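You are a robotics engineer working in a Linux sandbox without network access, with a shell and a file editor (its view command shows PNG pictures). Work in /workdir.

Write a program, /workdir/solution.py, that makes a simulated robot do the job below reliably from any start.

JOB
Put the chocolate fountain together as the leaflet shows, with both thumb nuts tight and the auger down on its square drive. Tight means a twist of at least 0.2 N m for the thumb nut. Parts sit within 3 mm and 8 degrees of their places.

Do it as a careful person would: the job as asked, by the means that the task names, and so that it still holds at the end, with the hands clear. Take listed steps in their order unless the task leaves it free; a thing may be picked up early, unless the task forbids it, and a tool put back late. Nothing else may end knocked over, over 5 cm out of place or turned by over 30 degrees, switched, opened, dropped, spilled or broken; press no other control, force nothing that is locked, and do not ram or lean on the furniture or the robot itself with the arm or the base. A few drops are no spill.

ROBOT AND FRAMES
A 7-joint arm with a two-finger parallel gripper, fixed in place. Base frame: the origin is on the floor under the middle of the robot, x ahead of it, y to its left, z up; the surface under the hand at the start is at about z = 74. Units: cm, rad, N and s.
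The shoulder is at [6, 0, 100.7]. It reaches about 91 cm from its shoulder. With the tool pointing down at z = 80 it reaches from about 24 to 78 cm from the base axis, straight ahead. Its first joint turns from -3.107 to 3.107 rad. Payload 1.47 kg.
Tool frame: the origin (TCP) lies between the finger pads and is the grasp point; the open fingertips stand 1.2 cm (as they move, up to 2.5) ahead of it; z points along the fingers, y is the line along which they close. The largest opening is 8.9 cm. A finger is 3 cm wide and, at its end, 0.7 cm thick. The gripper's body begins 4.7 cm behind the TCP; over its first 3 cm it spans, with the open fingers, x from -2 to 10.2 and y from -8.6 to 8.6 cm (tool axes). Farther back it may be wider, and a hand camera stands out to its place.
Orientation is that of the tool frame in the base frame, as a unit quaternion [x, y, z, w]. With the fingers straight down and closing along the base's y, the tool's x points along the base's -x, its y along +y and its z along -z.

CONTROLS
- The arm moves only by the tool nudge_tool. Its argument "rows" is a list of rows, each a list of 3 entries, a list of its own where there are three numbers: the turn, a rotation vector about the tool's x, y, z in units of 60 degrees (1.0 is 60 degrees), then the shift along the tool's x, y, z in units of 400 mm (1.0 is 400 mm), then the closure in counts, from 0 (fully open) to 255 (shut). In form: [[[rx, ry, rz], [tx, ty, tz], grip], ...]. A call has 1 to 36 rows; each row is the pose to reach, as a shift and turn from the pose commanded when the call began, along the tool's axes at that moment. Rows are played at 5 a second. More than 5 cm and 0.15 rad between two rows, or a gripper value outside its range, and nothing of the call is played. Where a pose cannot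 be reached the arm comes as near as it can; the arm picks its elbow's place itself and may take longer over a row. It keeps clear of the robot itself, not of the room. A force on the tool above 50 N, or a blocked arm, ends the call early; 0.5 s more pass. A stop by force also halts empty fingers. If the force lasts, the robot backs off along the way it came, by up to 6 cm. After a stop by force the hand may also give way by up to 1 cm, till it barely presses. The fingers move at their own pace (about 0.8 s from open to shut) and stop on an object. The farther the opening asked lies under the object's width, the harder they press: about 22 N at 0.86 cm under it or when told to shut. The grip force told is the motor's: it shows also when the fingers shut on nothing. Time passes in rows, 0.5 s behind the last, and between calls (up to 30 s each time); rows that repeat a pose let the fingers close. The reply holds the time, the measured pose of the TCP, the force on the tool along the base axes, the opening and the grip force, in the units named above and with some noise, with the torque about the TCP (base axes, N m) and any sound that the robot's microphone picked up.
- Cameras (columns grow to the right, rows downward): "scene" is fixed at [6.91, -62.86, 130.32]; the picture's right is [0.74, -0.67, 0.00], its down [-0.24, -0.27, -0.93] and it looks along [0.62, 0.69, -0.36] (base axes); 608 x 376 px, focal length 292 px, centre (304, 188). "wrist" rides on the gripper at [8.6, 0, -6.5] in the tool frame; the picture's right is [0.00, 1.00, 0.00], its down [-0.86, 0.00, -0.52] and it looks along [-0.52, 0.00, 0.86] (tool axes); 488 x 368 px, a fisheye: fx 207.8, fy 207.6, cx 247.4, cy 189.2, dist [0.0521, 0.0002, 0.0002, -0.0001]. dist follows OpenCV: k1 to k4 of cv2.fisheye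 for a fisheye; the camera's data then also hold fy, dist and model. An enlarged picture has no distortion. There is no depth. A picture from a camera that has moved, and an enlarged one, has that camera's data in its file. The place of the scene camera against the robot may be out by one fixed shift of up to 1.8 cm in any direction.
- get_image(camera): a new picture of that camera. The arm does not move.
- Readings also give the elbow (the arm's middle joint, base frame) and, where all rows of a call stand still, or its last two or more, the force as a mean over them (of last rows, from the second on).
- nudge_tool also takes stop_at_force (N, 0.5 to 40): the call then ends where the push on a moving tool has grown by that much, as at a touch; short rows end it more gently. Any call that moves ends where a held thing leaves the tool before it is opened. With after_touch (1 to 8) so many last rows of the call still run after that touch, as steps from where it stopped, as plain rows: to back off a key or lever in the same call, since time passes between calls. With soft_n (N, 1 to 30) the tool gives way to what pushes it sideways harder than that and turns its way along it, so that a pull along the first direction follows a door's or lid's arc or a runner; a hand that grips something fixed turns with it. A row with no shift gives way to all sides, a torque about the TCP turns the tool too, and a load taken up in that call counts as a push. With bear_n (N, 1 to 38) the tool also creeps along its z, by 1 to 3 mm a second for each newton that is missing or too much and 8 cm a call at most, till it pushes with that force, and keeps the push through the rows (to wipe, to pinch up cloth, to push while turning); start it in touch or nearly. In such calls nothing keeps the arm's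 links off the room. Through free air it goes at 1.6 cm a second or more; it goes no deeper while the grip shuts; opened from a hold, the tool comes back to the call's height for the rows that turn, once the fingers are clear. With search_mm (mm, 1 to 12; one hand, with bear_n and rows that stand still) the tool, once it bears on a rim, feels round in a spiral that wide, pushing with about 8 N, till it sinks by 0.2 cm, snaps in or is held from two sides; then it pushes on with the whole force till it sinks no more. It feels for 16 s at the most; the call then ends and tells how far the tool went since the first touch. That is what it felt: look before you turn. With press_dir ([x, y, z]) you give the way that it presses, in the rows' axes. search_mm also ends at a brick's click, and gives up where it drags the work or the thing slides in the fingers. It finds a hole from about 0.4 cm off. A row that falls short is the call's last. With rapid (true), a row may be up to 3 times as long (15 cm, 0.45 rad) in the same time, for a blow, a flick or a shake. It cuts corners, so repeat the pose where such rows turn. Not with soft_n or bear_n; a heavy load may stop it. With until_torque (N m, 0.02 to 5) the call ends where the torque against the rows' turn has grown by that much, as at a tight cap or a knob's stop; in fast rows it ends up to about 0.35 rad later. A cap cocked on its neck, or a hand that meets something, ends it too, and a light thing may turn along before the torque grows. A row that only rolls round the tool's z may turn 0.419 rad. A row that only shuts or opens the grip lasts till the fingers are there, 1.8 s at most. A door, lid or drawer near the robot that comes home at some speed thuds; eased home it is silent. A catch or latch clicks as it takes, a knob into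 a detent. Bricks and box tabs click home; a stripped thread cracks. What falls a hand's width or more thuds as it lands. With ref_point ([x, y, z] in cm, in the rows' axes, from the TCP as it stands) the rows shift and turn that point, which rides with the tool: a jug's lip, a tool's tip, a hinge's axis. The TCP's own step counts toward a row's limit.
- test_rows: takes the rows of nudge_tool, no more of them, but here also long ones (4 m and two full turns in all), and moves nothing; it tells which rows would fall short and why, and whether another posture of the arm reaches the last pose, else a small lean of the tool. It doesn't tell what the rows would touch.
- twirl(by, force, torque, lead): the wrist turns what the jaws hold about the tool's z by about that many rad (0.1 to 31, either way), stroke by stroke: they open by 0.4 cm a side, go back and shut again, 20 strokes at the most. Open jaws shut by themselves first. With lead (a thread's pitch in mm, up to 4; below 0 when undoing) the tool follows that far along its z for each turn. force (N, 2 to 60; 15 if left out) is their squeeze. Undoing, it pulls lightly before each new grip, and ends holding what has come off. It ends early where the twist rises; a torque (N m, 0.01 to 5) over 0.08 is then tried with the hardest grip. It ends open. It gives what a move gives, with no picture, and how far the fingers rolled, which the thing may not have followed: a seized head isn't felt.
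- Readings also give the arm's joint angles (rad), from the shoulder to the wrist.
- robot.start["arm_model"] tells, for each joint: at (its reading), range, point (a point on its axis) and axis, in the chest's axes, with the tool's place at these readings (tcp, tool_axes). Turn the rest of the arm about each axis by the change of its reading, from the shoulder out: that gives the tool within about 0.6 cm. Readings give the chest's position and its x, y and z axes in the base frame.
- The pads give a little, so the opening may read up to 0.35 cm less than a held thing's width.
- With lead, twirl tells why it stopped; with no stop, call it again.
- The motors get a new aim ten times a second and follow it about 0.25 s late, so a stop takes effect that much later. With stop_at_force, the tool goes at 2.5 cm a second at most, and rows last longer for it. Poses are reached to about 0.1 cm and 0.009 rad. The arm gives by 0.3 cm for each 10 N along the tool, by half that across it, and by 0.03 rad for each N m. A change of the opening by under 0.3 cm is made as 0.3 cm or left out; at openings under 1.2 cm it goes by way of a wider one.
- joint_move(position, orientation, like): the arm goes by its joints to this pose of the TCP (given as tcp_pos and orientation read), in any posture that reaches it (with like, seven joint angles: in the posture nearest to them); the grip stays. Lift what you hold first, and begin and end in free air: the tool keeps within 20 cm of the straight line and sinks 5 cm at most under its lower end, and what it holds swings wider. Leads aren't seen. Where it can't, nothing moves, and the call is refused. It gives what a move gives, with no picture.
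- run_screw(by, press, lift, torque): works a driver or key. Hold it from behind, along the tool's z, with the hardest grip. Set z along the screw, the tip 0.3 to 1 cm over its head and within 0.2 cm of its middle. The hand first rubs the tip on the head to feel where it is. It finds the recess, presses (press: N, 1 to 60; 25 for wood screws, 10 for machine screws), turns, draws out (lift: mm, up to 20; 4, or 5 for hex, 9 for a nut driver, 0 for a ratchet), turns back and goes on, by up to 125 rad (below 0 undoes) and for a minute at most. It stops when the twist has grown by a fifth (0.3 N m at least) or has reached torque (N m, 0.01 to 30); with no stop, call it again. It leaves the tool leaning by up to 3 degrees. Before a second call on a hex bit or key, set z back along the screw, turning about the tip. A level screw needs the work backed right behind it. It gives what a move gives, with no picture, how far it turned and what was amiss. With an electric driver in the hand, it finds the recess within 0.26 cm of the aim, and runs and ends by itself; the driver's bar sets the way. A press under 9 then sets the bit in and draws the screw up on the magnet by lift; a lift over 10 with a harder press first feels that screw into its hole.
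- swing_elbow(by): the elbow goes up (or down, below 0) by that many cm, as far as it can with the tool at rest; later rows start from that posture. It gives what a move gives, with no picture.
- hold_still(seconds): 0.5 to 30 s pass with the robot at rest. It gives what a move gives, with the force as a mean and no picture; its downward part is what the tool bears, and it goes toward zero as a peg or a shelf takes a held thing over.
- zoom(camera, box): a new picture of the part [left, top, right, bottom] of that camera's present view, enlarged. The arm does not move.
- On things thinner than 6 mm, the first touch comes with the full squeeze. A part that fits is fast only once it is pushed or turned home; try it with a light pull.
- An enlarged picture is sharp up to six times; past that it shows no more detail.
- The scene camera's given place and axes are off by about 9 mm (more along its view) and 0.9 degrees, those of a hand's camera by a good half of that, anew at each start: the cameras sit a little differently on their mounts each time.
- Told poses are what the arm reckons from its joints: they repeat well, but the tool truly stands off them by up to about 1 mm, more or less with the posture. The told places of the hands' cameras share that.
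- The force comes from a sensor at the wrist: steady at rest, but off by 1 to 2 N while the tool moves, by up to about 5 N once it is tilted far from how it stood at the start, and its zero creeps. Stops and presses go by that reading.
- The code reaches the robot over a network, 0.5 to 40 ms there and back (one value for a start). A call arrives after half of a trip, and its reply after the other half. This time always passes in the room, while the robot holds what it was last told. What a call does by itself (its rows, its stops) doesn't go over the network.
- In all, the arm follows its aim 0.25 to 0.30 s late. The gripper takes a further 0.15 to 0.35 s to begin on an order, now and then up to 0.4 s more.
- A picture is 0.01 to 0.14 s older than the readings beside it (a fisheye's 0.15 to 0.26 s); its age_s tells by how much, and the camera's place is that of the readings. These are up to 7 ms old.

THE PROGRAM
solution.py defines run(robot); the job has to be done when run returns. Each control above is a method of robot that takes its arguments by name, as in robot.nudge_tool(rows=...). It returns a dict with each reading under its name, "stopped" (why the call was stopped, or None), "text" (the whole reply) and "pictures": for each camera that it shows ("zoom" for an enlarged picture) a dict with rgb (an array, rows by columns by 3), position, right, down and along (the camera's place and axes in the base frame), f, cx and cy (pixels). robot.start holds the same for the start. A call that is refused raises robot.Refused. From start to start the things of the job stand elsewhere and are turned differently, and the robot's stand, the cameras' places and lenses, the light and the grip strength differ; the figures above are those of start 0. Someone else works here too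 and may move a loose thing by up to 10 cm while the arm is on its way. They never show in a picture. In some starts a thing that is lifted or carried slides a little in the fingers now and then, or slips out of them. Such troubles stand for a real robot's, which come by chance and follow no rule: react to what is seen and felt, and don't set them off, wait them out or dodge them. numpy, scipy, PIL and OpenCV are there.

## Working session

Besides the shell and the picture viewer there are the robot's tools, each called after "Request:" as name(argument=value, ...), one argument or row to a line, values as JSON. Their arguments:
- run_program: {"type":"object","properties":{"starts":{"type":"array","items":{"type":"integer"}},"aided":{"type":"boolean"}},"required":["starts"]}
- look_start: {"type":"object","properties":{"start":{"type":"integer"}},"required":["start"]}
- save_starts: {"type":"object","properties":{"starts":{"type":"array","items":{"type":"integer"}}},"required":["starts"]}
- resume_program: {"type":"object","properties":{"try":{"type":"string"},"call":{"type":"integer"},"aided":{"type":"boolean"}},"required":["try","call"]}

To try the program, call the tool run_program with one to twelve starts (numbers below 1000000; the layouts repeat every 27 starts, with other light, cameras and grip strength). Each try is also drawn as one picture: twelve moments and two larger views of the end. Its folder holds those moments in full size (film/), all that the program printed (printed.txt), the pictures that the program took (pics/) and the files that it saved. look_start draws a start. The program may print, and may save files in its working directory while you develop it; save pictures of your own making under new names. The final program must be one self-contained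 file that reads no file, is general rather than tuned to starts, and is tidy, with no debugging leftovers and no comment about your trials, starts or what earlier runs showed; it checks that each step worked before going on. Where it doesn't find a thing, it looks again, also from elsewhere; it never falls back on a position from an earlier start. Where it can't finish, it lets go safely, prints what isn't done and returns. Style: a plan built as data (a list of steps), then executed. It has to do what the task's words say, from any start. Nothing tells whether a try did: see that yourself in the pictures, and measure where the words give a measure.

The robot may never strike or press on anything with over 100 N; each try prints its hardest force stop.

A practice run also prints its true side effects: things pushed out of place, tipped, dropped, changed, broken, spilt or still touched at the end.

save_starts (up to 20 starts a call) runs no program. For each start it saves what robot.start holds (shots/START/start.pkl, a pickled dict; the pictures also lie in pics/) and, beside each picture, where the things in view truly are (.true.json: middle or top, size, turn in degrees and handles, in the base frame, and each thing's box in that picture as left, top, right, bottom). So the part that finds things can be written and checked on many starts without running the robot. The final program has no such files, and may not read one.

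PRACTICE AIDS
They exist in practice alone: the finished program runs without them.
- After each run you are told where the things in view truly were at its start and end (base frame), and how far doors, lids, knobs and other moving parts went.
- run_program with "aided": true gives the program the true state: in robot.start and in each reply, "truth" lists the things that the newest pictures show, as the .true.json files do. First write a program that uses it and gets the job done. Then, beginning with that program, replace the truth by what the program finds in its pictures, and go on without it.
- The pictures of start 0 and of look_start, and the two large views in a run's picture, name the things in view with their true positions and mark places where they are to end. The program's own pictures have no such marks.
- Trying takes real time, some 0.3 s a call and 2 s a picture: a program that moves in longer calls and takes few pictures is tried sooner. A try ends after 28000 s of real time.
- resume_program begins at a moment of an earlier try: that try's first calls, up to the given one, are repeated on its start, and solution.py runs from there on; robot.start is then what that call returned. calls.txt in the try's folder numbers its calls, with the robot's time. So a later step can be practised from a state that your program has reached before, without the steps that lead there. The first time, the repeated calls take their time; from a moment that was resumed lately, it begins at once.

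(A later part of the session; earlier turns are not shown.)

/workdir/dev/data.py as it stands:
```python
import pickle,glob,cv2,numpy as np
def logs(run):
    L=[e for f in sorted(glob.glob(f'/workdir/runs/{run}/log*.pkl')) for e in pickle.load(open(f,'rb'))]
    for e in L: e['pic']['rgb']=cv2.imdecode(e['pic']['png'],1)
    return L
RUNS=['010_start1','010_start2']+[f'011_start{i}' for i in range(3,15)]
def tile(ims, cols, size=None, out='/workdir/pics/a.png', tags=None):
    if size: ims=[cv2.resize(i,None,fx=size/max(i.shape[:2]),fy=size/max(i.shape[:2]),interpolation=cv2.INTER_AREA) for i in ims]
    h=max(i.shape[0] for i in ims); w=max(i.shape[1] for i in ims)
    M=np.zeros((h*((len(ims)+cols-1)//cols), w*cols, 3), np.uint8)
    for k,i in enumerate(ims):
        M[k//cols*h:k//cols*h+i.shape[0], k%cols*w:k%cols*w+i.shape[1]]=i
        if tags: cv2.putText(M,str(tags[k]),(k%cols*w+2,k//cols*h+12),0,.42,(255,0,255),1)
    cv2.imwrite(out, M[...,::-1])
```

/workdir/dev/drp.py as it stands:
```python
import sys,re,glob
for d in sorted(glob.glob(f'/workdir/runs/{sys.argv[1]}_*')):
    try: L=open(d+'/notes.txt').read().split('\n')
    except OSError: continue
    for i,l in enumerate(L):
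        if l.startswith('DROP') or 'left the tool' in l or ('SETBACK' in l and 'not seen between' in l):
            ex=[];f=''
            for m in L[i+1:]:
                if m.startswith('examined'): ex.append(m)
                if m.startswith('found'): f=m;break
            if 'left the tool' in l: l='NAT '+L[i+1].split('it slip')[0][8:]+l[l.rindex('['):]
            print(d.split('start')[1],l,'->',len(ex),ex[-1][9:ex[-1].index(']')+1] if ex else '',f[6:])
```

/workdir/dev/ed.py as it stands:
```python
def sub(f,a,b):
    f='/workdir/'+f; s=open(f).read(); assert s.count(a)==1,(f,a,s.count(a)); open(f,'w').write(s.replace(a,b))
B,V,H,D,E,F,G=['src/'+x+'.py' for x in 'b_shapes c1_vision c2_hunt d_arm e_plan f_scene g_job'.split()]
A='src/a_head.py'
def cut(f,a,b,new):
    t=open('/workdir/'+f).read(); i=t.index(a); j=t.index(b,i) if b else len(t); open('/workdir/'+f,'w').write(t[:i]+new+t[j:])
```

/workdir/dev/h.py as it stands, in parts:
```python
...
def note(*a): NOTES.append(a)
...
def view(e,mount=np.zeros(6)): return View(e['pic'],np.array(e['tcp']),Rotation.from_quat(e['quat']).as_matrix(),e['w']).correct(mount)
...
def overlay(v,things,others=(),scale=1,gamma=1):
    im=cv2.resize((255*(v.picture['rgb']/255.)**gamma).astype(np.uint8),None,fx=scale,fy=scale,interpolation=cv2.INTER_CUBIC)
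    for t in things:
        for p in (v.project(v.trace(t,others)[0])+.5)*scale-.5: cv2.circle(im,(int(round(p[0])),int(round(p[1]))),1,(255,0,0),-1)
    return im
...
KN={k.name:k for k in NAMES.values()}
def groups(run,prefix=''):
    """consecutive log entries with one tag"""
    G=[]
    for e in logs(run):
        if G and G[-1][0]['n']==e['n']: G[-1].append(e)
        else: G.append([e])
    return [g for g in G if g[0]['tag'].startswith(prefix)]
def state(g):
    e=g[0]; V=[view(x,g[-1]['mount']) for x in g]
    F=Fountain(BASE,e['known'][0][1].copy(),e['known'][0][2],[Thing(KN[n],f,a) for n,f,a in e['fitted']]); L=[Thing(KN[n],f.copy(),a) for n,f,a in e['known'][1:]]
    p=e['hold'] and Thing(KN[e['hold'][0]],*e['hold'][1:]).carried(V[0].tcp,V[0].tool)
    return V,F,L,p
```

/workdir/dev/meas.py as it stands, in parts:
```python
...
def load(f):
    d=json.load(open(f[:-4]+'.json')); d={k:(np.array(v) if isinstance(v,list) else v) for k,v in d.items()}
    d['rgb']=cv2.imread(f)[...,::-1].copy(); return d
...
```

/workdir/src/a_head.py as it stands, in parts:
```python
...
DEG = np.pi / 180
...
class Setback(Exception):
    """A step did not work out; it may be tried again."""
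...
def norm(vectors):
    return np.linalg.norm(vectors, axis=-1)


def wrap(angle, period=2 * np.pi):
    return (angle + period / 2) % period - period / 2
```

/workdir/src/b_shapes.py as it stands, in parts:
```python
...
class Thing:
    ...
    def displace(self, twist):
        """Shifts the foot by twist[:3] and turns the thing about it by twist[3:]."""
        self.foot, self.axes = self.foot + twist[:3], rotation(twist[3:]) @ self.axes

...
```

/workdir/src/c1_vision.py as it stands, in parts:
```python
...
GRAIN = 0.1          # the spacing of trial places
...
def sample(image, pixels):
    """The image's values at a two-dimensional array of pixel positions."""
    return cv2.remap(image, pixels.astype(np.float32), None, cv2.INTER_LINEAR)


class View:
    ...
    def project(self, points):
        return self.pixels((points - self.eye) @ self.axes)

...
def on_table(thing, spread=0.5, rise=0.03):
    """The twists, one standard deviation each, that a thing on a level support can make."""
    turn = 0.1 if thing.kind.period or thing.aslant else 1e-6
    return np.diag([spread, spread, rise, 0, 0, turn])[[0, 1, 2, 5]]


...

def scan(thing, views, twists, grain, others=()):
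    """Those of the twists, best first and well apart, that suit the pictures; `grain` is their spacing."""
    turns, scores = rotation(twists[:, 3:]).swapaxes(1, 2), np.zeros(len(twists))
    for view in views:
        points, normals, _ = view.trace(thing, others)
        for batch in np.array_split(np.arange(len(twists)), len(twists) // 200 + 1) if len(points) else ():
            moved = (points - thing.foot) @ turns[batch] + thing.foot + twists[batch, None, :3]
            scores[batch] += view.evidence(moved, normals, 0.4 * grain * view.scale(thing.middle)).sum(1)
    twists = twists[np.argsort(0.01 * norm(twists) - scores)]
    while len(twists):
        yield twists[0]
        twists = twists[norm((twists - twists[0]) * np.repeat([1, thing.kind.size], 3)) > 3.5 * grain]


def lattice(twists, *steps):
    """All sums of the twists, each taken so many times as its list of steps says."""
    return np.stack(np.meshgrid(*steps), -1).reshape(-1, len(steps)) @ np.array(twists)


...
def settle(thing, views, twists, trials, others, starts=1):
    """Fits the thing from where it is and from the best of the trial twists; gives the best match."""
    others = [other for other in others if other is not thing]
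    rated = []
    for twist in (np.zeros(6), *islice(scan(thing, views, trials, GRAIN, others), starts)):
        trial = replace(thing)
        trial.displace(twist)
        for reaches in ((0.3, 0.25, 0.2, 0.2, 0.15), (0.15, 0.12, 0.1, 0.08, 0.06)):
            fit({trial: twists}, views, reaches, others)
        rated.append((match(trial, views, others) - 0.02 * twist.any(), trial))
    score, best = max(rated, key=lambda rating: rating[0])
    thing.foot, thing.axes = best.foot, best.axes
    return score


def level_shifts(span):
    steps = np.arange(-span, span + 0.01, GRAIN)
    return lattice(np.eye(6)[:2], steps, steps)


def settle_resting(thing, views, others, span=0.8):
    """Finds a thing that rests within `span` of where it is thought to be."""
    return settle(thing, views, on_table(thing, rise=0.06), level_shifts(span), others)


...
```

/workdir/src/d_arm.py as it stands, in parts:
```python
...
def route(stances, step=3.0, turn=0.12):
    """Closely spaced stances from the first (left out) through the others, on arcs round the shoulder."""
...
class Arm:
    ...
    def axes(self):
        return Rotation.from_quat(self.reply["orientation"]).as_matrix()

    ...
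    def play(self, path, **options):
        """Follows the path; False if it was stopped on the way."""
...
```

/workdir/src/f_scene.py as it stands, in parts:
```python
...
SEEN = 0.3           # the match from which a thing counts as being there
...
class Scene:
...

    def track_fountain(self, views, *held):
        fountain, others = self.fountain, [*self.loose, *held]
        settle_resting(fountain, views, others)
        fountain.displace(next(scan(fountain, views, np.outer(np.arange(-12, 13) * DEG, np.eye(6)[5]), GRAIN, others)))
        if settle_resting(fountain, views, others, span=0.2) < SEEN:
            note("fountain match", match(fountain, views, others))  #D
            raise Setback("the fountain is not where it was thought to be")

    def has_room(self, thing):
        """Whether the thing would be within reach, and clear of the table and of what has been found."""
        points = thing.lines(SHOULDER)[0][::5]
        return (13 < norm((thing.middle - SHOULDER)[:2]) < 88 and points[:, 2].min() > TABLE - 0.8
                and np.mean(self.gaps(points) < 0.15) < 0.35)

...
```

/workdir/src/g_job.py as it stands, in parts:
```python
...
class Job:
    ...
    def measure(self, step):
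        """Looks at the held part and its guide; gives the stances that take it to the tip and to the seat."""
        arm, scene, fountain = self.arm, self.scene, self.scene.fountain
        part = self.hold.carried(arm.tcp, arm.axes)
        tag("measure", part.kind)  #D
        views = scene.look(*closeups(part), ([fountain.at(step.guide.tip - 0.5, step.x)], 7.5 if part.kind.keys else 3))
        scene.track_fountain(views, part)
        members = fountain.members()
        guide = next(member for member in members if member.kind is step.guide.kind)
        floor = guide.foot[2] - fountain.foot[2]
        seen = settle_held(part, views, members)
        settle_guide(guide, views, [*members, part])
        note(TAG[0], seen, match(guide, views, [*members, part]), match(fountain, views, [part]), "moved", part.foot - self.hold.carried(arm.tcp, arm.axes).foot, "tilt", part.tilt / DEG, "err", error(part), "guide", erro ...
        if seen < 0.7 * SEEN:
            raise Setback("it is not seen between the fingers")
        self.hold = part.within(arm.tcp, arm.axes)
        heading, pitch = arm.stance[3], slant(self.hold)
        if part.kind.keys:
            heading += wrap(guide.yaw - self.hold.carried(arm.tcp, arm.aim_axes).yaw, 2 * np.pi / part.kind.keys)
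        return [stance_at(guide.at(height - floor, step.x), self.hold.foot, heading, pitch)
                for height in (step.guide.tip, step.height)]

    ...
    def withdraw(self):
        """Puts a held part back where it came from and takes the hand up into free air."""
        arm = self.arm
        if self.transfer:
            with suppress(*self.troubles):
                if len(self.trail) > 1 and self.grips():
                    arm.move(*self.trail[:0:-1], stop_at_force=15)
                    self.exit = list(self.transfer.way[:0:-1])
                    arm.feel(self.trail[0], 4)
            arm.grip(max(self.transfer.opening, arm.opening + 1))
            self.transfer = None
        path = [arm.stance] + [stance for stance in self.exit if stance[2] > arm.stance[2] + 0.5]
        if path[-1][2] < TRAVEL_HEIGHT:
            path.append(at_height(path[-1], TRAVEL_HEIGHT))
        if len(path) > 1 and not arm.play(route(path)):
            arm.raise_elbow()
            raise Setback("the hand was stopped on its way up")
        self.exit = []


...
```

Request:
run_program(
  starts=[2,3,10,11,12,13,15],
  aided=true,
)

```text
start 2: the program ran to its end; ended at 2785 s after 1034 calls; force stops 0; side effects: cf medium was dropped, not set down; cf large was dropped, not set down; cf crown was dropped, not set down; picture: runs/020_start2/film.png
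truly, at the start (base frame, cm): fountain base middle [67.1, 1.7, 78.9], turned 88.0 degrees; column bracket middle [70.2, -23.8, 75.8], turned -85.0 degrees; white auger middle [79.3, -17.8, 84.5], turned -100.0 degrees; steel column middle [85.2, -8.3, 82.5], turned -46.0 degrees; large tier middle [71.2, 24.0, 75.4], turned -87.0 degrees; black spacer middle [59.4, -16.1, 74.9], turned -110.0 degrees; medium tier middle [55.1, 23.0, 75.4], turned -91.0 degrees; black spacer middle [50.5, -6.4, 74.9], turned -12.0 degrees; small tier middle [56.1, -26.4, 75.4], turned -77.0 degrees; steel crown middle [65.2, 35.7, 75.5], turned -86.0 degrees; thumb nut middle [46.7, 36.2, 75.0], turned -110.0 degrees; thumb nut middle [51.4, 1.7, 75.0], turned 67.0 degrees; silver trophy middle [59.6, -37.4, 78.4], turned -89.0 degrees
truly, at the end (base frame, cm): fountain base middle [67.0, 1.6, 78.9], turned 88.0 degrees; column bracket middle [67.1, 1.7, 83.2], turned -92.0 degrees; white auger middle [67.0, 1.6, 91.3], turned -92.0 degrees; steel column middle [67.1, 1.7, 91.5], turned -26.0 degrees; large tier middle [67.1, 1.7, 88.0], turned -113.0 degrees; medium tier middle [67.2, 1.7, 92.6], turned -117.0 degrees; small tier middle [67.2, 1.6, 97.2], turned -47.0 degrees; steel crown middle [67.2, 1.6, 100.3], turned -99.0 degrees; thumb nut middle [67.3, 7.6, 82.9], turned -158.0 degrees; fountain leaflet middle [92.7, 18.5, 87.3], turned -87.0 degrees
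large tier: practice drop
spacer: practice drop
medium tier: practice drop
medium tier: the fingers did not close on it
spacer: practice drop
crown: practice drop
The fountain is assembled.

start 3: the program ran to its end; ended at 4571 s after 2035 calls; force stops 0; side effects: cf crown on the floor; cf foot was dropped, not set down; cf medium was dropped, not set down; cf crown was dropped, not set down; picture: runs/020_start3/film.png
truly, at the start (base frame, cm): fountain base middle [64.2, -0.1, 78.9], turned -87.0 degrees; column bracket middle [70.8, -37.7, 75.8], turned 75.0 degrees; white auger middle [82.9, -15.0, 84.5], turned -89.0 degrees; steel column middle [63.9, -16.4, 82.5], turned 175.0 degrees; large tier middle [71.0, 21.3, 75.4], turned -91.0 degrees; black spacer middle [61.4, -31.4, 74.9], turned 11.0 degrees; medium tier middle [49.4, 23.5, 75.4], turned -177.0 degrees; black spacer middle [54.0, -16.2, 74.9], turned -88.0 degrees; small tier middle [51.0, -25.7, 75.4], turned -92.0 degrees; steel crown middle [60.5, 31.3, 75.5], turned -84.0 degrees; thumb nut middle [51.3, 36.7, 75.0], turned -4.0 degrees; thumb nut middle [76.5, 31.7, 75.0], turned 124.0 degrees; silver trophy middle [59.2, -40.2, 78.4], turned -91.0 degrees
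truly, at the end (base frame, cm): fountain base middle [64.2, -0.1, 78.9], turned -87.0 degrees; column bracket middle [64.2, 0.0, 83.2], turned 93.0 degrees; white auger middle [64.2, 0.0, 91.3], turned -87.0 degrees; steel column middle [64.2, -0.1, 91.5], turned -168.0 degrees; large tier middle [64.2, 0.0, 88.0], turned -115.0 degrees; black spacer middle [64.2, -0.1, 94.9], turned -131.0 degrees; medium tier middle [64.2, -0.1, 92.6], turned 149.0 degrees; small tier middle [64.3, -0.1, 97.2], turned -62.0 degrees; steel crown middle [17.6, 43.8, 2.5], turned 170.0 degrees; thumb nut middle [63.9, 5.9, 82.9], turned -42.0 degrees; thumb nut middle [64.5, -6.1, 82.9], turned -130.0 degrees
bracket: practice drop
bracket: it does not go down onto its seat
thumb nut: practice drop
auger: practice drop
column: it slipped out of the fingers
large tier: practice drop
large tier: it slipped out of the fingers
spacer: practice drop
medium tier: practice drop
spacer: practice drop
crown: practice drop
crown: it is nowhere to be seen
crown: it is nowhere to be seen
crown: it is nowhere to be seen
crown: it is nowhere to be seen
crown: it is nowhere to be seen
crown: it is nowhere to be seen
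crown: it is nowhere to be seen
Not fitted: crown

start 10: the program ran to its end; ended at 2944 s after 1125 calls; force stops 0; side effects: none; picture: runs/020_start10/film.png
truly, at the start (base frame, cm): fountain base middle [45.2, -1.9, 78.9], turned -96.0 degrees; column bracket middle [60.6, -29.5, 75.8], turned 168.0 degrees; white auger middle [57.7, -19.1, 84.5], turned -91.0 degrees; steel column middle [61.3, -10.7, 82.5], turned -162.0 degrees; large tier middle [55.3, 19.9, 75.4], turned -98.0 degrees; black spacer middle [46.7, -19.0, 74.9], turned -160.0 degrees; medium tier middle [38.7, 21.5, 75.4], turned -90.0 degrees; black spacer middle [64.3, -38.0, 74.9], turned 141.0 degrees; small tier middle [43.8, -30.9, 75.4], turned -84.0 degrees; steel crown middle [49.4, 33.1, 75.5], turned 179.0 degrees; thumb nut middle [58.2, 33.1, 75.0], turned -31.0 degrees; thumb nut middle [41.1, 32.8, 75.0], turned -91.0 degrees
truly, at the end (base frame, cm): fountain base middle [45.2, -1.9, 78.9], turned -96.0 degrees; column bracket middle [45.2, -1.9, 83.2], turned -96.0 degrees; white auger middle [45.1, -1.9, 91.3], turned -96.0 degrees; steel column middle [45.2, -2.0, 91.5], turned -151.0 degrees; large tier middle [45.3, -2.0, 88.0], turned -89.0 degrees; medium tier middle [45.2, -2.0, 92.6], turned -116.0 degrees; small tier middle [45.3, -1.9, 97.2], turned -33.0 degrees; steel crown middle [45.3, -1.9, 100.3], turned -10.0 degrees; thumb nut middle [44.5, -7.9, 82.9], turned 154.0 degrees; auger holder middle [57.7, -19.1, 75.5], turned -91.0 degrees; fountain leaflet middle [78.9, 5.1, 87.3], turned -95.0 degrees
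thumb nut: practice drop
thumb nut: practice drop
thumb nut: it slipped out of the fingers
auger: it slipped out of the fingers
spacer: practice drop
crown: it slipped out of the fingers
crown: it is not where it was thought to be
The fountain is assembled.

start 11: the program ran to its end; ended at 2997 s after 1172 calls; force stops 0; side effects: none; picture: runs/020_start11/film.png
truly, at the start (base frame, cm): fountain base middle [53.4, 13.2, 78.9], turned -89.0 degrees; column bracket middle [61.6, -16.7, 75.8], turned -78.0 degrees; white auger middle [74.4, -3.5, 84.5], turned -95.0 degrees; steel column middle [73.5, -21.9, 82.5], turned 3.0 degrees; large tier middle [62.2, 35.8, 75.4], turned -93.0 degrees; black spacer middle [70.2, 7.5, 74.9], turned -86.0 degrees; medium tier middle [44.8, 38.1, 75.4], turned 16.0 degrees; black spacer middle [51.0, -8.6, 74.9], turned -83.0 degrees; small tier middle [43.9, -18.4, 75.4], turned 18.0 degrees; steel crown middle [57.7, 48.1, 75.5], turned -179.0 degrees; thumb nut middle [42.5, 50.9, 75.0], turned -116.0 degrees; thumb nut middle [47.0, 28.2, 75.0], turned -1.0 degrees
truly, at the end (base frame, cm): fountain base middle [53.3, 13.1, 78.9], turned -89.0 degrees; column bracket middle [53.3, 13.1, 83.2], turned -89.0 degrees; white auger middle [53.3, 13.1, 91.3], turned -89.0 degrees; steel column middle [53.3, 13.1, 91.5], turned 57.0 degrees; large tier middle [53.3, 13.0, 88.0], turned -107.0 degrees; medium tier middle [53.3, 13.1, 92.6], turned 113.0 degrees; small tier middle [53.3, 13.2, 97.2], turned 78.0 degrees; steel crown middle [53.3, 13.1, 100.3], turned 154.0 degrees; thumb nut middle [53.2, 19.1, 82.9], turned -28.0 degrees
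column: practice drop
large tier: practice drop
spacer: practice drop
medium tier: the fingers did not close on it
medium tier: practice drop
medium tier: it slipped out of the fingers
medium tier: it slipped out of the fingers
spacer: it slipped out of the fingers
small tier: practice drop
The fountain is assembled.

start 12: the program ran to its end; ended at 2579 s after 962 calls; force stops 0; side effects: none; picture: runs/020_start12/film.png
truly, at the start (base frame, cm): fountain base middle [37.6, 22.6, 78.9], turned -84.0 degrees; column bracket middle [51.2, -10.3, 75.8], turned 53.0 degrees; white auger middle [55.3, 5.2, 84.5], turned -110.0 degrees; steel column middle [65.2, 4.1, 82.5], turned 46.0 degrees; large tier middle [52.0, 47.8, 75.4], turned -95.0 degrees; black spacer middle [53.9, 24.2, 74.9], turned -66.0 degrees; medium tier middle [23.7, 44.5, 75.4], turned -28.0 degrees; black spacer middle [43.7, 5.7, 74.9], turned 66.0 degrees; small tier middle [23.6, -3.4, 75.4], turned 159.0 degrees; steel crown middle [36.9, 56.5, 75.5], turned -160.0 degrees; thumb nut middle [37.9, 49.7, 75.0], turned 129.0 degrees; thumb nut middle [28.2, 56.9, 75.0], turned -73.0 degrees; auger holder middle [55.3, 5.2, 75.5], turned -110.0 degrees; silver trophy middle [37.9, -16.4, 78.4], turned -86.0 degrees
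truly, at the end (base frame, cm): fountain base middle [37.5, 22.6, 78.9], turned -85.0 degrees; white auger middle [37.5, 22.6, 91.3], turned -85.0 degrees; steel column middle [37.5, 22.6, 91.5], turned 150.0 degrees; large tier middle [37.5, 22.6, 88.0], turned -124.0 degrees; medium tier middle [37.6, 22.6, 92.6], turned -75.0 degrees; small tier middle [37.5, 22.6, 97.2], turned -154.0 degrees; steel crown middle [37.6, 22.6, 100.3], turned -168.0 degrees; thumb nut middle [37.0, 28.6, 82.9], turned 91.0 degrees
bracket: it slipped out of the fingers
column: practice drop
medium tier: practice drop
small tier: practice drop
crown: practice drop
The fountain is assembled.

start 13: the program ran to its end; ended at 1867 s after 955 calls; force stops 0; side effects: none; picture: runs/020_start13/film.png
truly, at the start (base frame, cm): fountain base middle [46.4, 2.5, 78.9], turned 80.0 degrees; column bracket middle [49.9, -23.4, 75.8], turned -78.0 degrees; white auger middle [60.3, -15.7, 84.5], turned -93.0 degrees; steel column middle [65.9, -29.1, 82.5], turned 70.0 degrees; large tier middle [56.7, 27.8, 75.4], turned -76.0 degrees; black spacer middle [64.6, -3.4, 74.9], turned 111.0 degrees; medium tier middle [38.5, 26.7, 75.4], turned -100.0 degrees; black spacer middle [66.5, 11.2, 74.9], turned -160.0 degrees; small tier middle [40.0, -19.1, 75.4], turned 88.0 degrees; steel crown middle [42.4, 38.4, 75.5], turned -83.0 degrees; thumb nut middle [35.4, 37.2, 75.0], turned -127.0 degrees; thumb nut middle [54.1, 40.1, 75.0], turned -115.0 degrees; auger holder middle [60.3, -15.7, 75.5], turned -93.0 degrees; silver trophy middle [46.6, -37.3, 78.4], turned -89.0 degrees
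truly, at the end (base frame, cm): fountain base middle [46.4, 2.5, 78.9], turned 80.0 degrees; column bracket middle [46.4, 2.5, 83.2], turned -100.0 degrees; white auger middle [60.3, -15.7, 84.5], turned -93.0 degrees; steel column middle [65.9, -29.1, 82.5], turned 70.0 degrees; large tier middle [56.7, 27.8, 75.4], turned -76.0 degrees; black spacer middle [64.6, -3.4, 74.9], turned 111.0 degrees; medium tier middle [38.5, 26.7, 75.4], turned -100.0 degrees; black spacer middle [66.5, 11.2, 74.9], turned -160.0 degrees; small tier middle [40.0, -19.1, 75.4], turned 88.0 degrees; steel crown middle [42.4, 38.4, 75.5], turned -83.0 degrees; thumb nut middle [45.4, -3.5, 82.9], turned 121.0 degrees; thumb nut middle [47.5, 11.3, 75.2], turned 161.0 degrees
thumb nut: practice drop
thumb nut: practice drop
thumb nut: it is nowhere to be seen
thumb nut: it is nowhere to be seen
thumb nut: it is nowhere to be seen
thumb nut: it is nowhere to be seen
thumb nut: it is nowhere to be seen
thumb nut: it is nowhere to be seen
thumb nut: it is nowhere to be seen
Not fitted: thumb nut, auger, column, large tier, spacer, medium tier, spacer, small tier, crown

start 15: the program ran to its end; ended at 2515 s after 945 calls; force stops 0; side effects: cf foot was dropped, not set down; cf crown was dropped, not set down; cf medium was dropped, not set down; picture: runs/020_start15/film.png
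truly, at the start (base frame, cm): fountain base middle [53.1, 17.8, 78.9], turned -89.0 degrees; column bracket middle [65.7, -7.5, 75.8], turned -105.0 degrees; white auger middle [70.8, 11.5, 84.5], turned -103.0 degrees; steel column middle [65.0, -21.6, 82.5], turned -173.0 degrees; large tier middle [63.9, 48.9, 75.4], turned 171.0 degrees; black spacer middle [55.9, -2.9, 74.9], turned 150.0 degrees; medium tier middle [47.8, 38.7, 75.4], turned -78.0 degrees; black spacer middle [46.8, -3.7, 74.9], turned -3.0 degrees; small tier middle [48.8, -18.7, 75.4], turned -174.0 degrees; steel crown middle [47.5, 54.3, 75.5], turned 152.0 degrees; thumb nut middle [71.1, 31.3, 75.0], turned -161.0 degrees; thumb nut middle [38.8, 52.3, 75.0], turned 152.0 degrees
truly, at the end (base frame, cm): fountain base middle [53.1, 17.8, 78.9], turned -88.0 degrees; column bracket middle [53.1, 17.8, 83.2], turned -88.0 degrees; white auger middle [53.0, 17.8, 91.3], turned -89.0 degrees; steel column middle [53.1, 17.8, 91.5], turned -126.0 degrees; large tier middle [53.1, 17.8, 88.0], turned 151.0 degrees; medium tier middle [53.1, 17.8, 92.6], turned -112.0 degrees; small tier middle [53.0, 17.8, 97.2], turned -124.0 degrees; steel crown middle [53.1, 17.8, 100.3], turned 68.0 degrees; thumb nut middle [52.9, 23.8, 82.9], turned 111.0 degrees; thumb nut middle [53.2, 11.8, 82.9], turned -87.0 degrees; auger holder middle [70.8, 11.5, 75.5], turned -103.0 degrees
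bracket: practice drop
thumb nut: practice drop
thumb nut: the hand was stopped on its way up
column: practice drop
medium tier: practice drop
spacer: practice drop
crown: practice drop
The fountain is assembled.
```

```bash
cd /workdir/runs; python ../dev/drp.py 020 | sed 's/ y[-0-9.]*//' | cut -c1-130; grep -h cpu 020*/notes.txt | tr '\n' ' '; echo; grep -E "BLOCKED|BEAR|TOUCH|POSTURE|REFUSED|Traceback|NOZOOM|CREEP" 020*/notes.txt | cut -c10-150 | awk '{k=$1} c[k]++<4' | head -30;  grep -h -E "^STOP" 020*/notes.txt | grep -v "left the tool" | cut -c1-200
```

```text
10 DROP thumb nut [12.91 10.96 10.87] -> 1 [62.91  2.16 74.64] thumb nut 0.66 91 [-0.07 -0.02  0.07] t90
10 DROP thumb nut [ 11.59 -29.64   4.39] -> 1 [ 57.17 -26.89  74.71] thumb nut 0.73 90 [-0.02  0.02  0.09] t90
10 NAT thumb nut [ 57.05 -31.71  82.16] -> 1 [ 55.2  -34.8   74.77] thumb nut 0.68 89 [ 0.01 -0.06  0.11] t90
10 NAT auger [ 57.39 -19.76  97.69] -> 1 [ 57.65 -19.13  84.56] auger 0.71 0 [-0.05 -0.03  0.06] t0
10 DROP spacer [ 16.73 -32.04   6.85] -> 1 [ 65.16 -38.07  74.93] spacer 0.91 0 [-0.02 -0.    0.16] t0
10 NAT crown [45.97 15.88 82.32] -> 1 [51.72 17.06 76.8 ] crown 0.61 80 [-0.   -0.08  0.13] t80
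11 DROP column [ 16.61 -29.04   3.81] -> 1 [69.8  -8.15 76.31] column 0.68 92 [-0.1   0.35  0.21] t91
11 DROP large tier [ 8.8  22.56  6.12] -> 1 [61.64 35.56 75.64] large tier 0.83 0 [-0.27  0.14  0.2 ] t0
11 DROP spacer [16.86 -5.29 29.18] -> 1 [67.36  8.31 75.12] spacer 0.72 0 [-0.25  0.31  0.23] t180
11 DROP medium tier [-1.59  4.7  34.02] -> 1 [49.3  22.02 86.34] medium tier 0.62 42 
11 NAT medium tier [46.38 32.12 95.77] -> 1 [46.66 31.63 75.6 ] medium tier 0.77 0 
11 NAT medium tier [46.23 32.47 81.16] -> 1 [46.66 31.53 75.56] medium tier 0.78 0 
11 NAT spacer [ 55.48  -3.85 103.96] -> 1 [53.46 -5.05 75.08] spacer 0.86 0 [-0.14  0.25  0.18] t180
11 DROP small tier [ -1.22 -19.35   6.05] -> 1 [51.73 -7.46 75.62] small tier 0.79 0 [-0.17  0.24  0.22] t0
12 NAT bracket [49.03 -9.   81.17] -> 1 [49.07 -9.4  75.93] bracket 0.83 0 [-0.03  0.    0.13] t0
12 DROP column [14.51 -7.73 19.03] -> 1 [56.01 24.55 76.2 ] column 0.59 91 [ 0.01 -0.05  0.1 ] t91
12 DROP medium tier [-12.48  16.38   3.92] -> 1 [24.43 41.56 75.48] medium tier 0.84 0 [ 0.03 -0.04  0.08] t0
12 DROP small tier [-12.13 -23.29   3.86] -> 1 [24.36 -2.28 75.32] small tier 0.73 0 [0.01 0.01 0.1 ] t0
12 DROP crown [-1.22 27.29  3.88] -> 1 [36.84 53.44 75.57] crown 0.87 0 [ 0.04 -0.06  0.07] t0
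13 DROP thumb nut [-0.34 15.63  8.58] -> 1 [50.07 19.61 74.51] thumb nut 0.75 180 
13 DROP thumb nut [ 2.45 13.58 13.9 ] -> 4 [37.4  26.95 74.63] thumb nut 0.32 90 [ -7.04 -16.    -7.25] t0
15 DROP bracket [ 11.52 -20.69  13.41] -> 1 [66.87 -7.26 75.91] bracket 0.83 0 [-0.03  0.04  0.11] t0
15 DROP thumb nut [-10.02  12.3    6.45] -> 1 [40.38 33.08 74.93] thumb nut 0.71 89 [-0.04  0.05  0.12] t90
15 DROP column [  7.94 -14.77  16.26] -> 1 [60.85  2.85 82.65] column 0.77 0 [-0.05  0.05  0.14] t0
15 DROP medium tier [-10.09  18.15  17.6 ] -> 1 [43.47 37.26 75.5 ] medium tier 0.85 0 [-0.03 -0.04  0.1 ] t0
15 DROP spacer [ -1.01 -17.84  22.  ] -> 1 [52.97 -0.68 75.03] spacer 0.87 0 [-0.03  0.02  0.13] t180
15 DROP crown [-0.18 13.43 34.15] -> 1 [59.35 39.13 75.63] crown 0.81 0 [-0.04  0.06  0.13] t0
2 DROP large tier [ 4.15 19.97 34.19] -> 1 [71.14 23.55 75.51] large tier 0.88 0 [ 0.04 -0.05  0.11] t0
2 DROP spacer [-9.31 -5.34 34.08] -> 1 [ 63.88 -13.77  76.39] spacer 0.77 90 [-0.03 -0.08  0.19] t90
2 DROP medium tier [-12.02  16.39  22.37] -> 1 [55.12 17.9  75.56] medium tier 0.77 0 [ 0.02 -0.1   0.16] t0
2 DROP spacer [ -9.13 -13.7   29.39] -> 1 [ 57.39 -11.16  75.03] spacer 0.82 0 
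2 DROP crown [-6.1  16.3  27.18] -> 1 [58.42 12.15 75.66] crown 0.82 0 [ 0.02 -0.05  0.16] t0
3 DROP bracket [  6.1  -13.44  13.41] -> 1 [ 71.09 -16.36  75.94] bracket 0.86 0 [-0.01  0.03  0.14] t0
3 DROP thumb nut [-0.35 17.28  6.59] -> 1 [55.72 22.32 74.85] thumb nut 0.60 89 [-0.1   0.05  0.07] t90
3 DROP auger [ 18.03 -13.1    6.91] -> 1 [ 83.04 -14.86  84.46] auger 0.77 0 [ 0.04  0.14 -0.04] t0
3 NAT column [ 51.56  12.5  102.69] -> 1 [52.38 11.91 82.6 ] column 0.77 0 [-0.02  0.01  0.1 ] t0
3 DROP large tier [ 6.79 21.18  6.66] -> 1 [71.01 21.32 75.51] large tier 0.88 0 [-0.09  0.02  0.11] t0
3 NAT large tier [70.6  22.32 80.98] -> 1 [71.19 20.62 75.43] large tier 0.90 0 [-0.01  0.12  0.03] t0
3 DROP spacer [-12.15 -12.09  31.87] -> 1 [ 55.32 -14.21  74.96] spacer 0.89 0 
3 DROP medium tier [-9.12 18.06 20.15] -> 1 [54.73 18.38 75.48] medium tier 0.82 0 [-0.07 -0.02  0.08] t0
3 DROP spacer [ -9.17 -15.    24.84] -> 1 [ 53.97 -15.65  75.02] spacer 0.89 180 
3 DROP crown [-12.17  12.03  27.12] -> 4 [ 52.81 -66.04  75.42] crown 0.22 77 [ 64.57 -57.64  75.94] t80
cpu 947.77 348 MB cpu 1133.92 387 MB cpu 843.91 352 MB cpu 538.72 387 MB cpu 787.50 361 MB cpu 1088.95 382 MB cpu 2016.05 532 MB 
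10/notes.txt:NOZOOM 0 1
10/notes.txt:NOZOOM 0 1
10/notes.txt:NOZOOM 0 1
10/notes.txt:NOZOOM 0 1
10/notes.txt:POSTURE 383 nudge_tool 1014.5 hover thumb nut [55.29, -26.18, 111.03] q[-2.524, 0.449, 2.101, 2.189, -0.569, 0.442, 0.208] F[0.2
10/notes.txt:POSTURE 384 nudge_tool 1017.1 hover thumb nut [55.29, -26.19, 111.05] q[-2.524, 0.449, 2.101, 2.189, -0.571, 0.442, 0.209] F[0.0
10/notes.txt:BLOCKED [-0.06 -0.04  0.51]
10/notes.txt:BEAR {}  [-0.03  0.05 -0.55] [-1.2, 1.1, 0.8]
12/notes.txt:BLOCKED [0.05 0.01 1.74]
12/notes.txt:BEAR {}  [0.08 0.04 0.01] [-0.5, -1.6, 5.8]
12/notes.txt:BLOCKED [0.14 0.04 1.67]
12/notes.txt:BEAR {'search_mm': 4}  it sank and bears again, or is held from t [ 0.01 -0.02 -1.63] [0.1, -1.1, 1.4]
12/notes.txt:POSTURE 455 nudge_tool 1338.8 hover spacer [51.77, -4.05, 92.93] q[1.44, -1.457, -1.44, 2.108, -0.724, 1.204, -1.089] F[-0.1, 0.
12/notes.txt:POSTURE 456 nudge_tool 1340.8 hover spacer [51.85, -3.94, 82.0] q[1.443, -1.543, -1.672, 2.145, -0.883, 1.068, -1.176] F[0.1, -0
12/notes.txt:POSTURE 457 nudge_tool 1342.3 hover spacer [48.84, -10.02, 82.05] q[1.307, -1.538, -1.656, 2.122, -0.831, 1.182, -1.299] F[0.3, 
12/notes.txt:POSTURE 458 nudge_tool 1343.5 hover spacer [48.84, -10.01, 82.05] q[1.307, -1.538, -1.656, 2.122, -0.831, 1.182, -1.299] F[0.3, 
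12/notes.txt:BLOCKED [ 0.05 -0.14 10.83]
12/notes.txt:BEAR {}  [ 0.02  0.06 -1.29] [-0.3, 0.2, 0.0]
13/notes.txt:POSTURE 225 nudge_tool 484.4 hover thumb nut [51.3, -26.1, 81.59] q[0.681, 0.846, -1.288, 2.494, -0.695, -0.52, 1.449] F[0.2, -0
13/notes.txt:POSTURE 226 nudge_tool 485.6 hover thumb nut [51.29, -26.11, 82.08] q[0.688, 0.824, -1.299, 2.496, -0.705, -0.504, 1.443] F[0.0,
13/notes.txt:POSTURE 227 nudge_tool 486.8 hover thumb nut [51.29, -26.12, 82.08] q[0.688, 0.824, -1.299, 2.496, -0.705, -0.504, 1.443] F[0.1,
13/notes.txt:POSTURE 228 nudge_tool 490.0 hover thumb nut [51.29, -26.13, 78.99] q[0.641, 0.939, -1.22, 2.484, -0.611, -0.581, 1.449] F[-0.1,
15/notes.txt:BLOCKED [0.01 0.   0.43]
15/notes.txt:BEAR {}  [-0.   -0.09 -0.45] [-4.6, -3.7, 8.2]
15/notes.txt:POSTURE 352 swing_elbow 923.5 done thumb nut [53.16, 11.82, 110.51] q[0.035, 0.031, 0.222, 1.609, -0.017, 1.496, -1.311] F[0.1, 
2/notes.txt:POSTURE 622 nudge_tool 1754.1 examine spacer [49.72, 11.98, 84.35] q[-1.419, -0.625, 1.663, 2.789, -0.515, -0.559, 1.072] F[0.8, 
2/notes.txt:POSTURE 625 nudge_tool 1755.0 hover spacer [49.66, 11.89, 84.35] q[-1.417, -0.625, 1.66, 2.793, -0.515, -0.56, 1.07] F[0.7, -1.0,
2/notes.txt:POSTURE 626 nudge_tool 1758.0 hover spacer [49.64, 11.95, 79.82] q[-1.607, -0.801, 1.909, 2.765, -0.407, -0.721, 1.121] F[0.9, -1
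2/notes.txt:POSTURE 627 nudge_tool 1759.9 hover spacer [49.67, 11.93, 77.35] q[-1.674, -0.901, 2.011, 2.738, -0.347, -0.791, 1.15] F[0.9, -1.
2/notes.txt:BLOCKED [0.09 0.17 9.17]
STOP  [-0.11  0.12 -0.49] [0.1, -0.5, -0.4] [ 53.17  11.83 110.51]
```

```bash
cd /workdir/runs; grep -n -B26 -A12 "SETBACK bracket it does not" 020_start3/notes.txt | cut -c1-170; grep -n -B6 -A3 "SETBACK crown it is not" 020_start10/notes.txt | cut -c1-170; grep -n -B3 -A3 "BLOCKED.*\(10.83\|9.17\)" 020_start{12,2}/notes.txt | cut -c20-190
```

```text
30-width -0.05
31-measure bracket 0.64 0.71 0.71 moved [-0.03 -0.03 -0.06] tilt 0.46 err [-0.07  0.09  0.04] y-0.1 t0 guide [0.02 0.12 0.01] y-0.1 t0
32-measure bracket 0.66 0.78 0.78 moved [-0.01  0.   -0.01] tilt 0.12 err [-0.11  0.12  0.  ] y-0.3 t0 guide [-0.02  0.13  0.03] y-2.1 t0
33-measure bracket 0.68 0.78 0.79 moved [0.02 0.02 0.04] tilt 0.17 err [-0.11  0.13  0.11] y0.0 t0 guide [-0.02  0.15  0.09] y-3.7 t0
34-left bracket 1.71
35-measure bracket 0.69 0.87 0.87 moved [-0.01 -0.03 -0.03] tilt 0.22 err [-0.09  0.13  0.08] y0.2 t0 guide [-0.01  0.15  0.06] y-5.3 t0
36-BLOCKED [ 0.03 -0.01  1.71]
37-BEAR {}  [ 0.07 -0.   -0.01] [-1.7, -0.2, 6.8]
38-BLOCKED [ 0.04 -0.01  1.71]
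39-BEAR {'search_mm': 4}  it sank and bears again, or is held from t [-0.32  0.22 -0.79] [0.5, 0.7, 0.6]
40-measure bracket 0.66 0.76 0.76 moved [-0.02 -0.22  0.08] tilt 7.79 err [-0.13  0.14  0.04] y-0.1 t8 guide [-0.02  0.14  0.05] y-5.3 t0
41-measure bracket 0.72 0.71 0.71 moved [ 0.    0.01 -0.03] tilt 0.33 err [-0.06  0.02  0.11] y-0.2 t0 guide [0.01 0.11 0.02] y-5.7 t0
42-left bracket 1.75
43-measure bracket 0.73 0.83 0.83 moved [ 0.02 -0.01  0.01] tilt 0.28 err [-0.03  0.13  0.08] y0.3 t0 guide [-0.01  0.13  0.06] y-6.0 t0
44-BLOCKED [ 0.09 -0.    1.72]
45-BEAR {}  [0.07 0.01 0.01] [-2.1, 0.6, 6.8]
46-BLOCKED [ 0.1  -0.01  1.7 ]
47-BEAR {'search_mm': 4}  it sank and bears again, or is held from t [ 0.29 -0.21 -0.83] [0.1, -0.5, 0.9]
48-measure bracket 0.73 0.68 0.68 moved [-0.03  0.17  0.06] tilt 7.34 err [-0.01  0.09  0.09] y0.3 t8 guide [0.01 0.11 0.01] y-6.0 t0
49-measure bracket 0.69 0.75 0.75 moved [0.03 0.03 0.03] tilt 0.15 err [-0.09  0.11  0.02] y-0.1 t0 guide [0.   0.15 0.05] y-6.1 t0
50-left bracket 1.73
51-measure bracket 0.71 0.83 0.83 moved [-0.01 -0.02 -0.01] tilt 0.23 err [-0.1   0.11  0.06] y-0.0 t0 guide [0.   0.14 0.05] y-7.2 t0
52-BLOCKED [ 0.09 -0.03  1.72]
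53-BEAR {}  [ 0.13 -0.02  0.01] [-2.6, 0.7, 7.4]
54-BLOCKED [ 0.1  -0.02  1.71]
55-BEAR {'search_mm': 4}  it sank and bears again, or is held from t [ 0.17 -0.31 -0.75] [0.4, 0.3, 0.7]
56:SETBACK bracket it does not go down onto its seat 424.80
57-width -0.05
58-examined [ 71.17 -16.56  75.9 ] [(0, 0.85), (0, 0.85), (0, 0.85), (0, 0.49), (180, 0.46)]
59-found bracket 0.85 0 [-0.03  0.04  0.1 ] y-0.2 t0
60-SURVEY [ 0.03  0.   -0.33  0.58  0.48  0.21] 14 base [-0.04  0.1   0.08] y0.2 t0
61-PLAN bracket fit 5.20 1.60 [ 67. -14.  78. 113.   0.] [58.  0. 85. 90.  0.] 3.00 [(0, 3), (0, 13), (21, 13)]
62-hover bracket 0.79 [-0.06  0.08  0.05] y-0.2 t0
63-width -0.05
64-measure bracket 0.64 0.68 0.67 moved [-0.04 -0.02 -0.04] tilt 0.59 err [-0.07  0.06  0.03] y0.1 t0 guide [0.03 0.13 0.01] y0.1 t0
65-measure bracket 0.64 0.77 0.77 moved [-0.    0.03 -0.01] tilt 0.14 err [-0.01  0.1   0.08] y-0.0 t0 guide [-0.    0.15  0.05] y1.5 t0
66-left bracket 1.51
67-measure bracket 0.65 0.87 0.87 moved [ 0.02 -0.08  0.01] tilt 2.62 err [-0.06  0.07  0.06] y0.3 t2 guide [-0.    0.15  0.05] y0.1 t0
68-BLOCKED [0.04 0.11 1.52]
189-hover crown 0.50 [ 0.12 -0.12  0.1 ] y0.0 t80
190-width 0.08
191-measure crown 0.27 0.63 0.57 moved [ 0.11  0.18 -0.61] tilt 13.68 err [ 0.2  -0.16 -0.46] y0.0 t7 guide [-0.01  0.02  0.07] y-0.0 t0
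192-measure crown 0.39 0.63 0.45 moved [0.05 0.11 0.01] tilt 0.95 err [ 0.21 -0.08 -0.41] y0.0 t16 guide [-0.03  0.04  0.03] y-0.0 t0
193-left crown -0.12
194-done crown 0.19 [ 0.18 -0.11 -0.17] y0.0 t14
195:SETBACK crown it is not where it was thought to be 2747.40
196-NOZOOM 0 1
197-examined [ 45.1   -1.97 100.77] [(14, 0.82), (13, 0.47), (166, 0.46), (0, 0.39), (151, 0.34)]
198-found crown 0.82 14 [-0.03 -0.06  0.15] y0.0 t14
xt-126-measure spacer 0.74 0.71 0.68 moved [-0.03  0.16 -0.03] tilt 0.47 err [-0.08  0.2   0.19] y0.0 t4 guide [-0.01  0.04  0.05] y-0.0 t0
xt-127-left spacer 10.84
xt-128-measure spacer 0.82 0.60 0.67 moved [ 0.07 -0.2  -0.08] tilt 1.15 err [-0.02  0.09  0.12] y0.0 t1 guide [-0.03 -0.01  0.01] y-0.0 t0
xt:129:BLOCKED [ 0.05 -0.14 10.83]
xt-130-BEAR {}  [ 0.02  0.06 -1.29] [-0.3, 0.2, 0.0]
xt-131-done spacer 0.70 [-0.03  0.03  0.06] y0.0 t0
xt-132-FITTED spacer [-0.01  0.01 -0.01]

t-144-measure medium tier 0.44 0.68 0.66 moved [ 0.13 -0.03 -0.05] tilt 2.40 err [-0.26 -0.36  0.14] y0.0 t7 guide [-0.    0.09  0.11] y-0.0 t0
t-145-left medium tier 9.10
t-146-measure medium tier 0.43 0.59 0.77 moved [0.04 0.2  0.03] tilt 3.42 err [-0.21 -0.28  0.14] y0.0 t7 guide [-0.03  0.12  0.08] y-0.0 t0
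t:147:BLOCKED [0.09 0.17 9.17]
t-148-BEAR {}  [ 0.01  0.04 -0.03] [-1.2, -1.0, 7.2]
t-149-BLOCKED [0.18 0.29 8.3 ]
t-150-BEAR {'search_mm': 4}  [-0.07 -0.01 -7.98] [0.1, -0.9, -1.7]
```

```bash
cd /workdir/runs; python - <<'EOF'
import glob,re
for d in sorted(glob.glob('01[789]_*')+glob.glob('020_*')):
    L=open(d+'/notes.txt').read().split('\n'); out=[]
    sv=[l for l in L if l.startswith('SURVEY')][0]; out.append('S'+re.findall(r'y(-?[\d.]+)',sv)[-1])
    for l in L:
        if l.startswith('measure bracket'): out.append(re.findall(r'y(-?[\d.]+)',l)[-1])
        if l.startswith('left bracket'): out.append('L'+l.split()[-1])
    n=[re.findall(r'y(-?[\d.]+)',l)[-1] for l in L if l.startswith(('measure thumb','measure auger')) and 'guide [' in l]
    print(d[1:].replace('_start','_'),' '.join(out[:7]),'| max later',max([abs(float(x)) for x in n] or [0]))
EOF
cd ../dev; cat > w1.py <<'EOF'
from h import *
ims=[]
for g in groups('020_start3','measure bracket')[:2]+groups('019_start16','measure bracket')[:2]:
    V,F,L,p=state(g); ims.append(overlay(V[-1],[F],[F,p]))
tile(ims,4,330)
EOF
python w1.py
```

```text
17_0 S-0.4 | max later 0
17_1 S-0.0 0.1 0.1 L0.04 | max later 0.3
17_13 S0.1 0.2 0.1 L0.01 | max later 0.3
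17_15 S0.3 0.5 0.5 L0.02 | max later 1.6
17_2 S0.5 0.6 0.4 L-0.01 | max later 0.9
17_4 S0.2 0.3 0.1 L0.04 | max later 0.8
17_5 S-0.3 | max later 0
17_7 S-0.4 -0.5 0.0 L0.00 | max later 0
18_0 S-0.4 -0.3 -0.4 L0.01 | max later 1.0
18_1 S0.0 -0.1 -0.0 L0.00 | max later 0.4
18_16 S-0.3 -0.0 -1.8 -2.3 L1.68 -1.9 | max later 1.3
18_17 S-0.5 -0.5 -0.9 L-0.02 | max later 0.5
18_18 S0.2 | max later 0
18_19 S0.2 -0.0 -0.2 L0.06 | max later 0.8
18_4 S0.3 0.3 0.1 L0.06 | max later 0.1
18_5 S-0.2 -0.3 0.9 L0.04 | max later 0.5
18_7 S-0.6 -0.8 -1.2 L1.42 -0.7 | max later 1.1
19_1 S-0.0 0.1 0.1 L0.01 | max later 0.4
19_11 S0.5 0.7 0.6 L0.02 | max later 1.1
19_12 S-0.5 -0.5 -0.4 -3.5 L1.67 -5.4 | max later 1.7
19_14 S-0.0 0.1 -0.1 L1.51 0.1 | max later 0.6
19_16 S-0.3 -0.8 -1.9 L1.62 -0.3 | max later 0.9
19_6 S-0.0 0.1 -1.6 L1.55 -0.2 | max later 0.4
19_8 S-0.3 -0.4 -0.5 L-0.02 | max later 0.6
19_9 S-0.1 0.0 0.1 L0.04 | max later 0.4
20_10 S-0.1 0.2 -0.1 L-0.00 | max later 0.6
20_11 S0.5 0.7 0.7 L0.00 | max later 0.6
20_12 S-0.4 -0.3 -2.7 -3.8 L1.75 -5.2 | max later 1.6
20_13 S0.2 0.0 0.2 L0.01 | max later 0.5
20_15 S0.1 0.4 0.3 L0.00 | max later 0.9
20_2 S0.6 0.4 0.5 L0.00 | max later 0.9
20_3 S0.2 -0.1 -2.1 -3.7 L1.71 -5.3 -5.3 | max later 0.8
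```

View /workdir/pics/a.png

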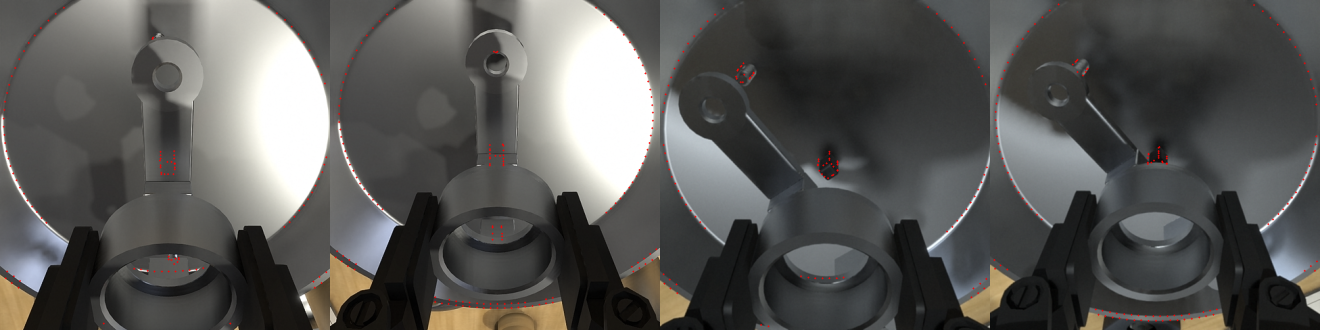

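```bash
cd /workdir/dev; python - <<'EOF'
from ed import *
cut(F,"    def track_fountain(","    def has_room(",'''    def track_fountain(self, views, *held):
        """Corrects the fountain's place, and its turn unless a held part may hide the studs."""
        fountain, others = self.fountain, [*self.loose, *held]
        score = settle(fountain, views, on_table(fountain, rise=0.06)[:3], level_shifts(0.8), others)
        if not held:
            turns = lattice(np.eye(6)[5:], np.arange(-12, 13) * DEG)
            fountain.displace(next(scan(fountain, views, turns, others)))
            score = settle_resting(fountain, views, others, span=0.2)
        if score < SEEN:
            note("fountain match", score)  #D
            raise Setback("the fountain is not where it was thought to be")

''')
sub(V,'''def scan(thing, views, twists, grain, others=()):
    """Those of the twists, best first and well apart, that suit the pictures; `grain` is their spacing."""''','''def scan(thing, views, twists, others):
    """Those of the twists, best first and well apart, that suit the pictures."""''')
sub(V,"0.4 * grain * view","0.4 * GRAIN * view")
sub(V,"> 3.5 * grain]","> 3.5 * GRAIN]")
sub(V,"scan(thing, views, trials, GRAIN, others)","scan(thing, views, trials, others)")
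sub(G,"heading += wrap(guide.yaw -","heading += wrap(fountain.yaw -")
sub(G,'''        if len(path) > 1 and not arm.play(route(path)):
''','''        if len(path) > 1 and not arm.play(route(path + 2 * path[-1:])):
''')
EOF
cat > w1.py <<'EOF'
from h import *
ims=[];tags=[]
for r in ['019_start%d'%i for i in (1,6,8,9,14,16)]+['020_start%d'%i for i in (2,3,10,11,12,13,15)]+['018_start%d'%i for i in (0,4,5,7,17,18,19)]:
    E=pickle.load(open(f'/workdir/runs/{r}/log00.pkl','rb')); e=E[21]
    L=[Thing(KN[k],f,a) for k,f,a in e['known'] if k=='leaflet'][0]
    u,w=np.meshgrid(np.linspace(21,-21,260),np.linspace(1,0,186)); P=np.dstack([14.4*w,u,26.5*w])@L.axes.T+L.foot
    best=None
    for x in E[:20]:
        if x['pic'].get('model')!='fisheye': continue
        x['pic']['rgb']=cv2.imdecode(x['pic']['png'],1); v=view(x,e['mount']); px=v.project(P)
        s=((px>0)&(px<v.size)).all(-1).mean()**4*norm(px[0,130]-px[-1,130])
        if best is None or s>best[0]: best=s,sample(x['pic']['rgb'],px)
    ims.append(best[1]);tags.append(r[9:])
tile(ims,5,tags=tags)
EOF
python w1.py
```

```text
(no output)
```

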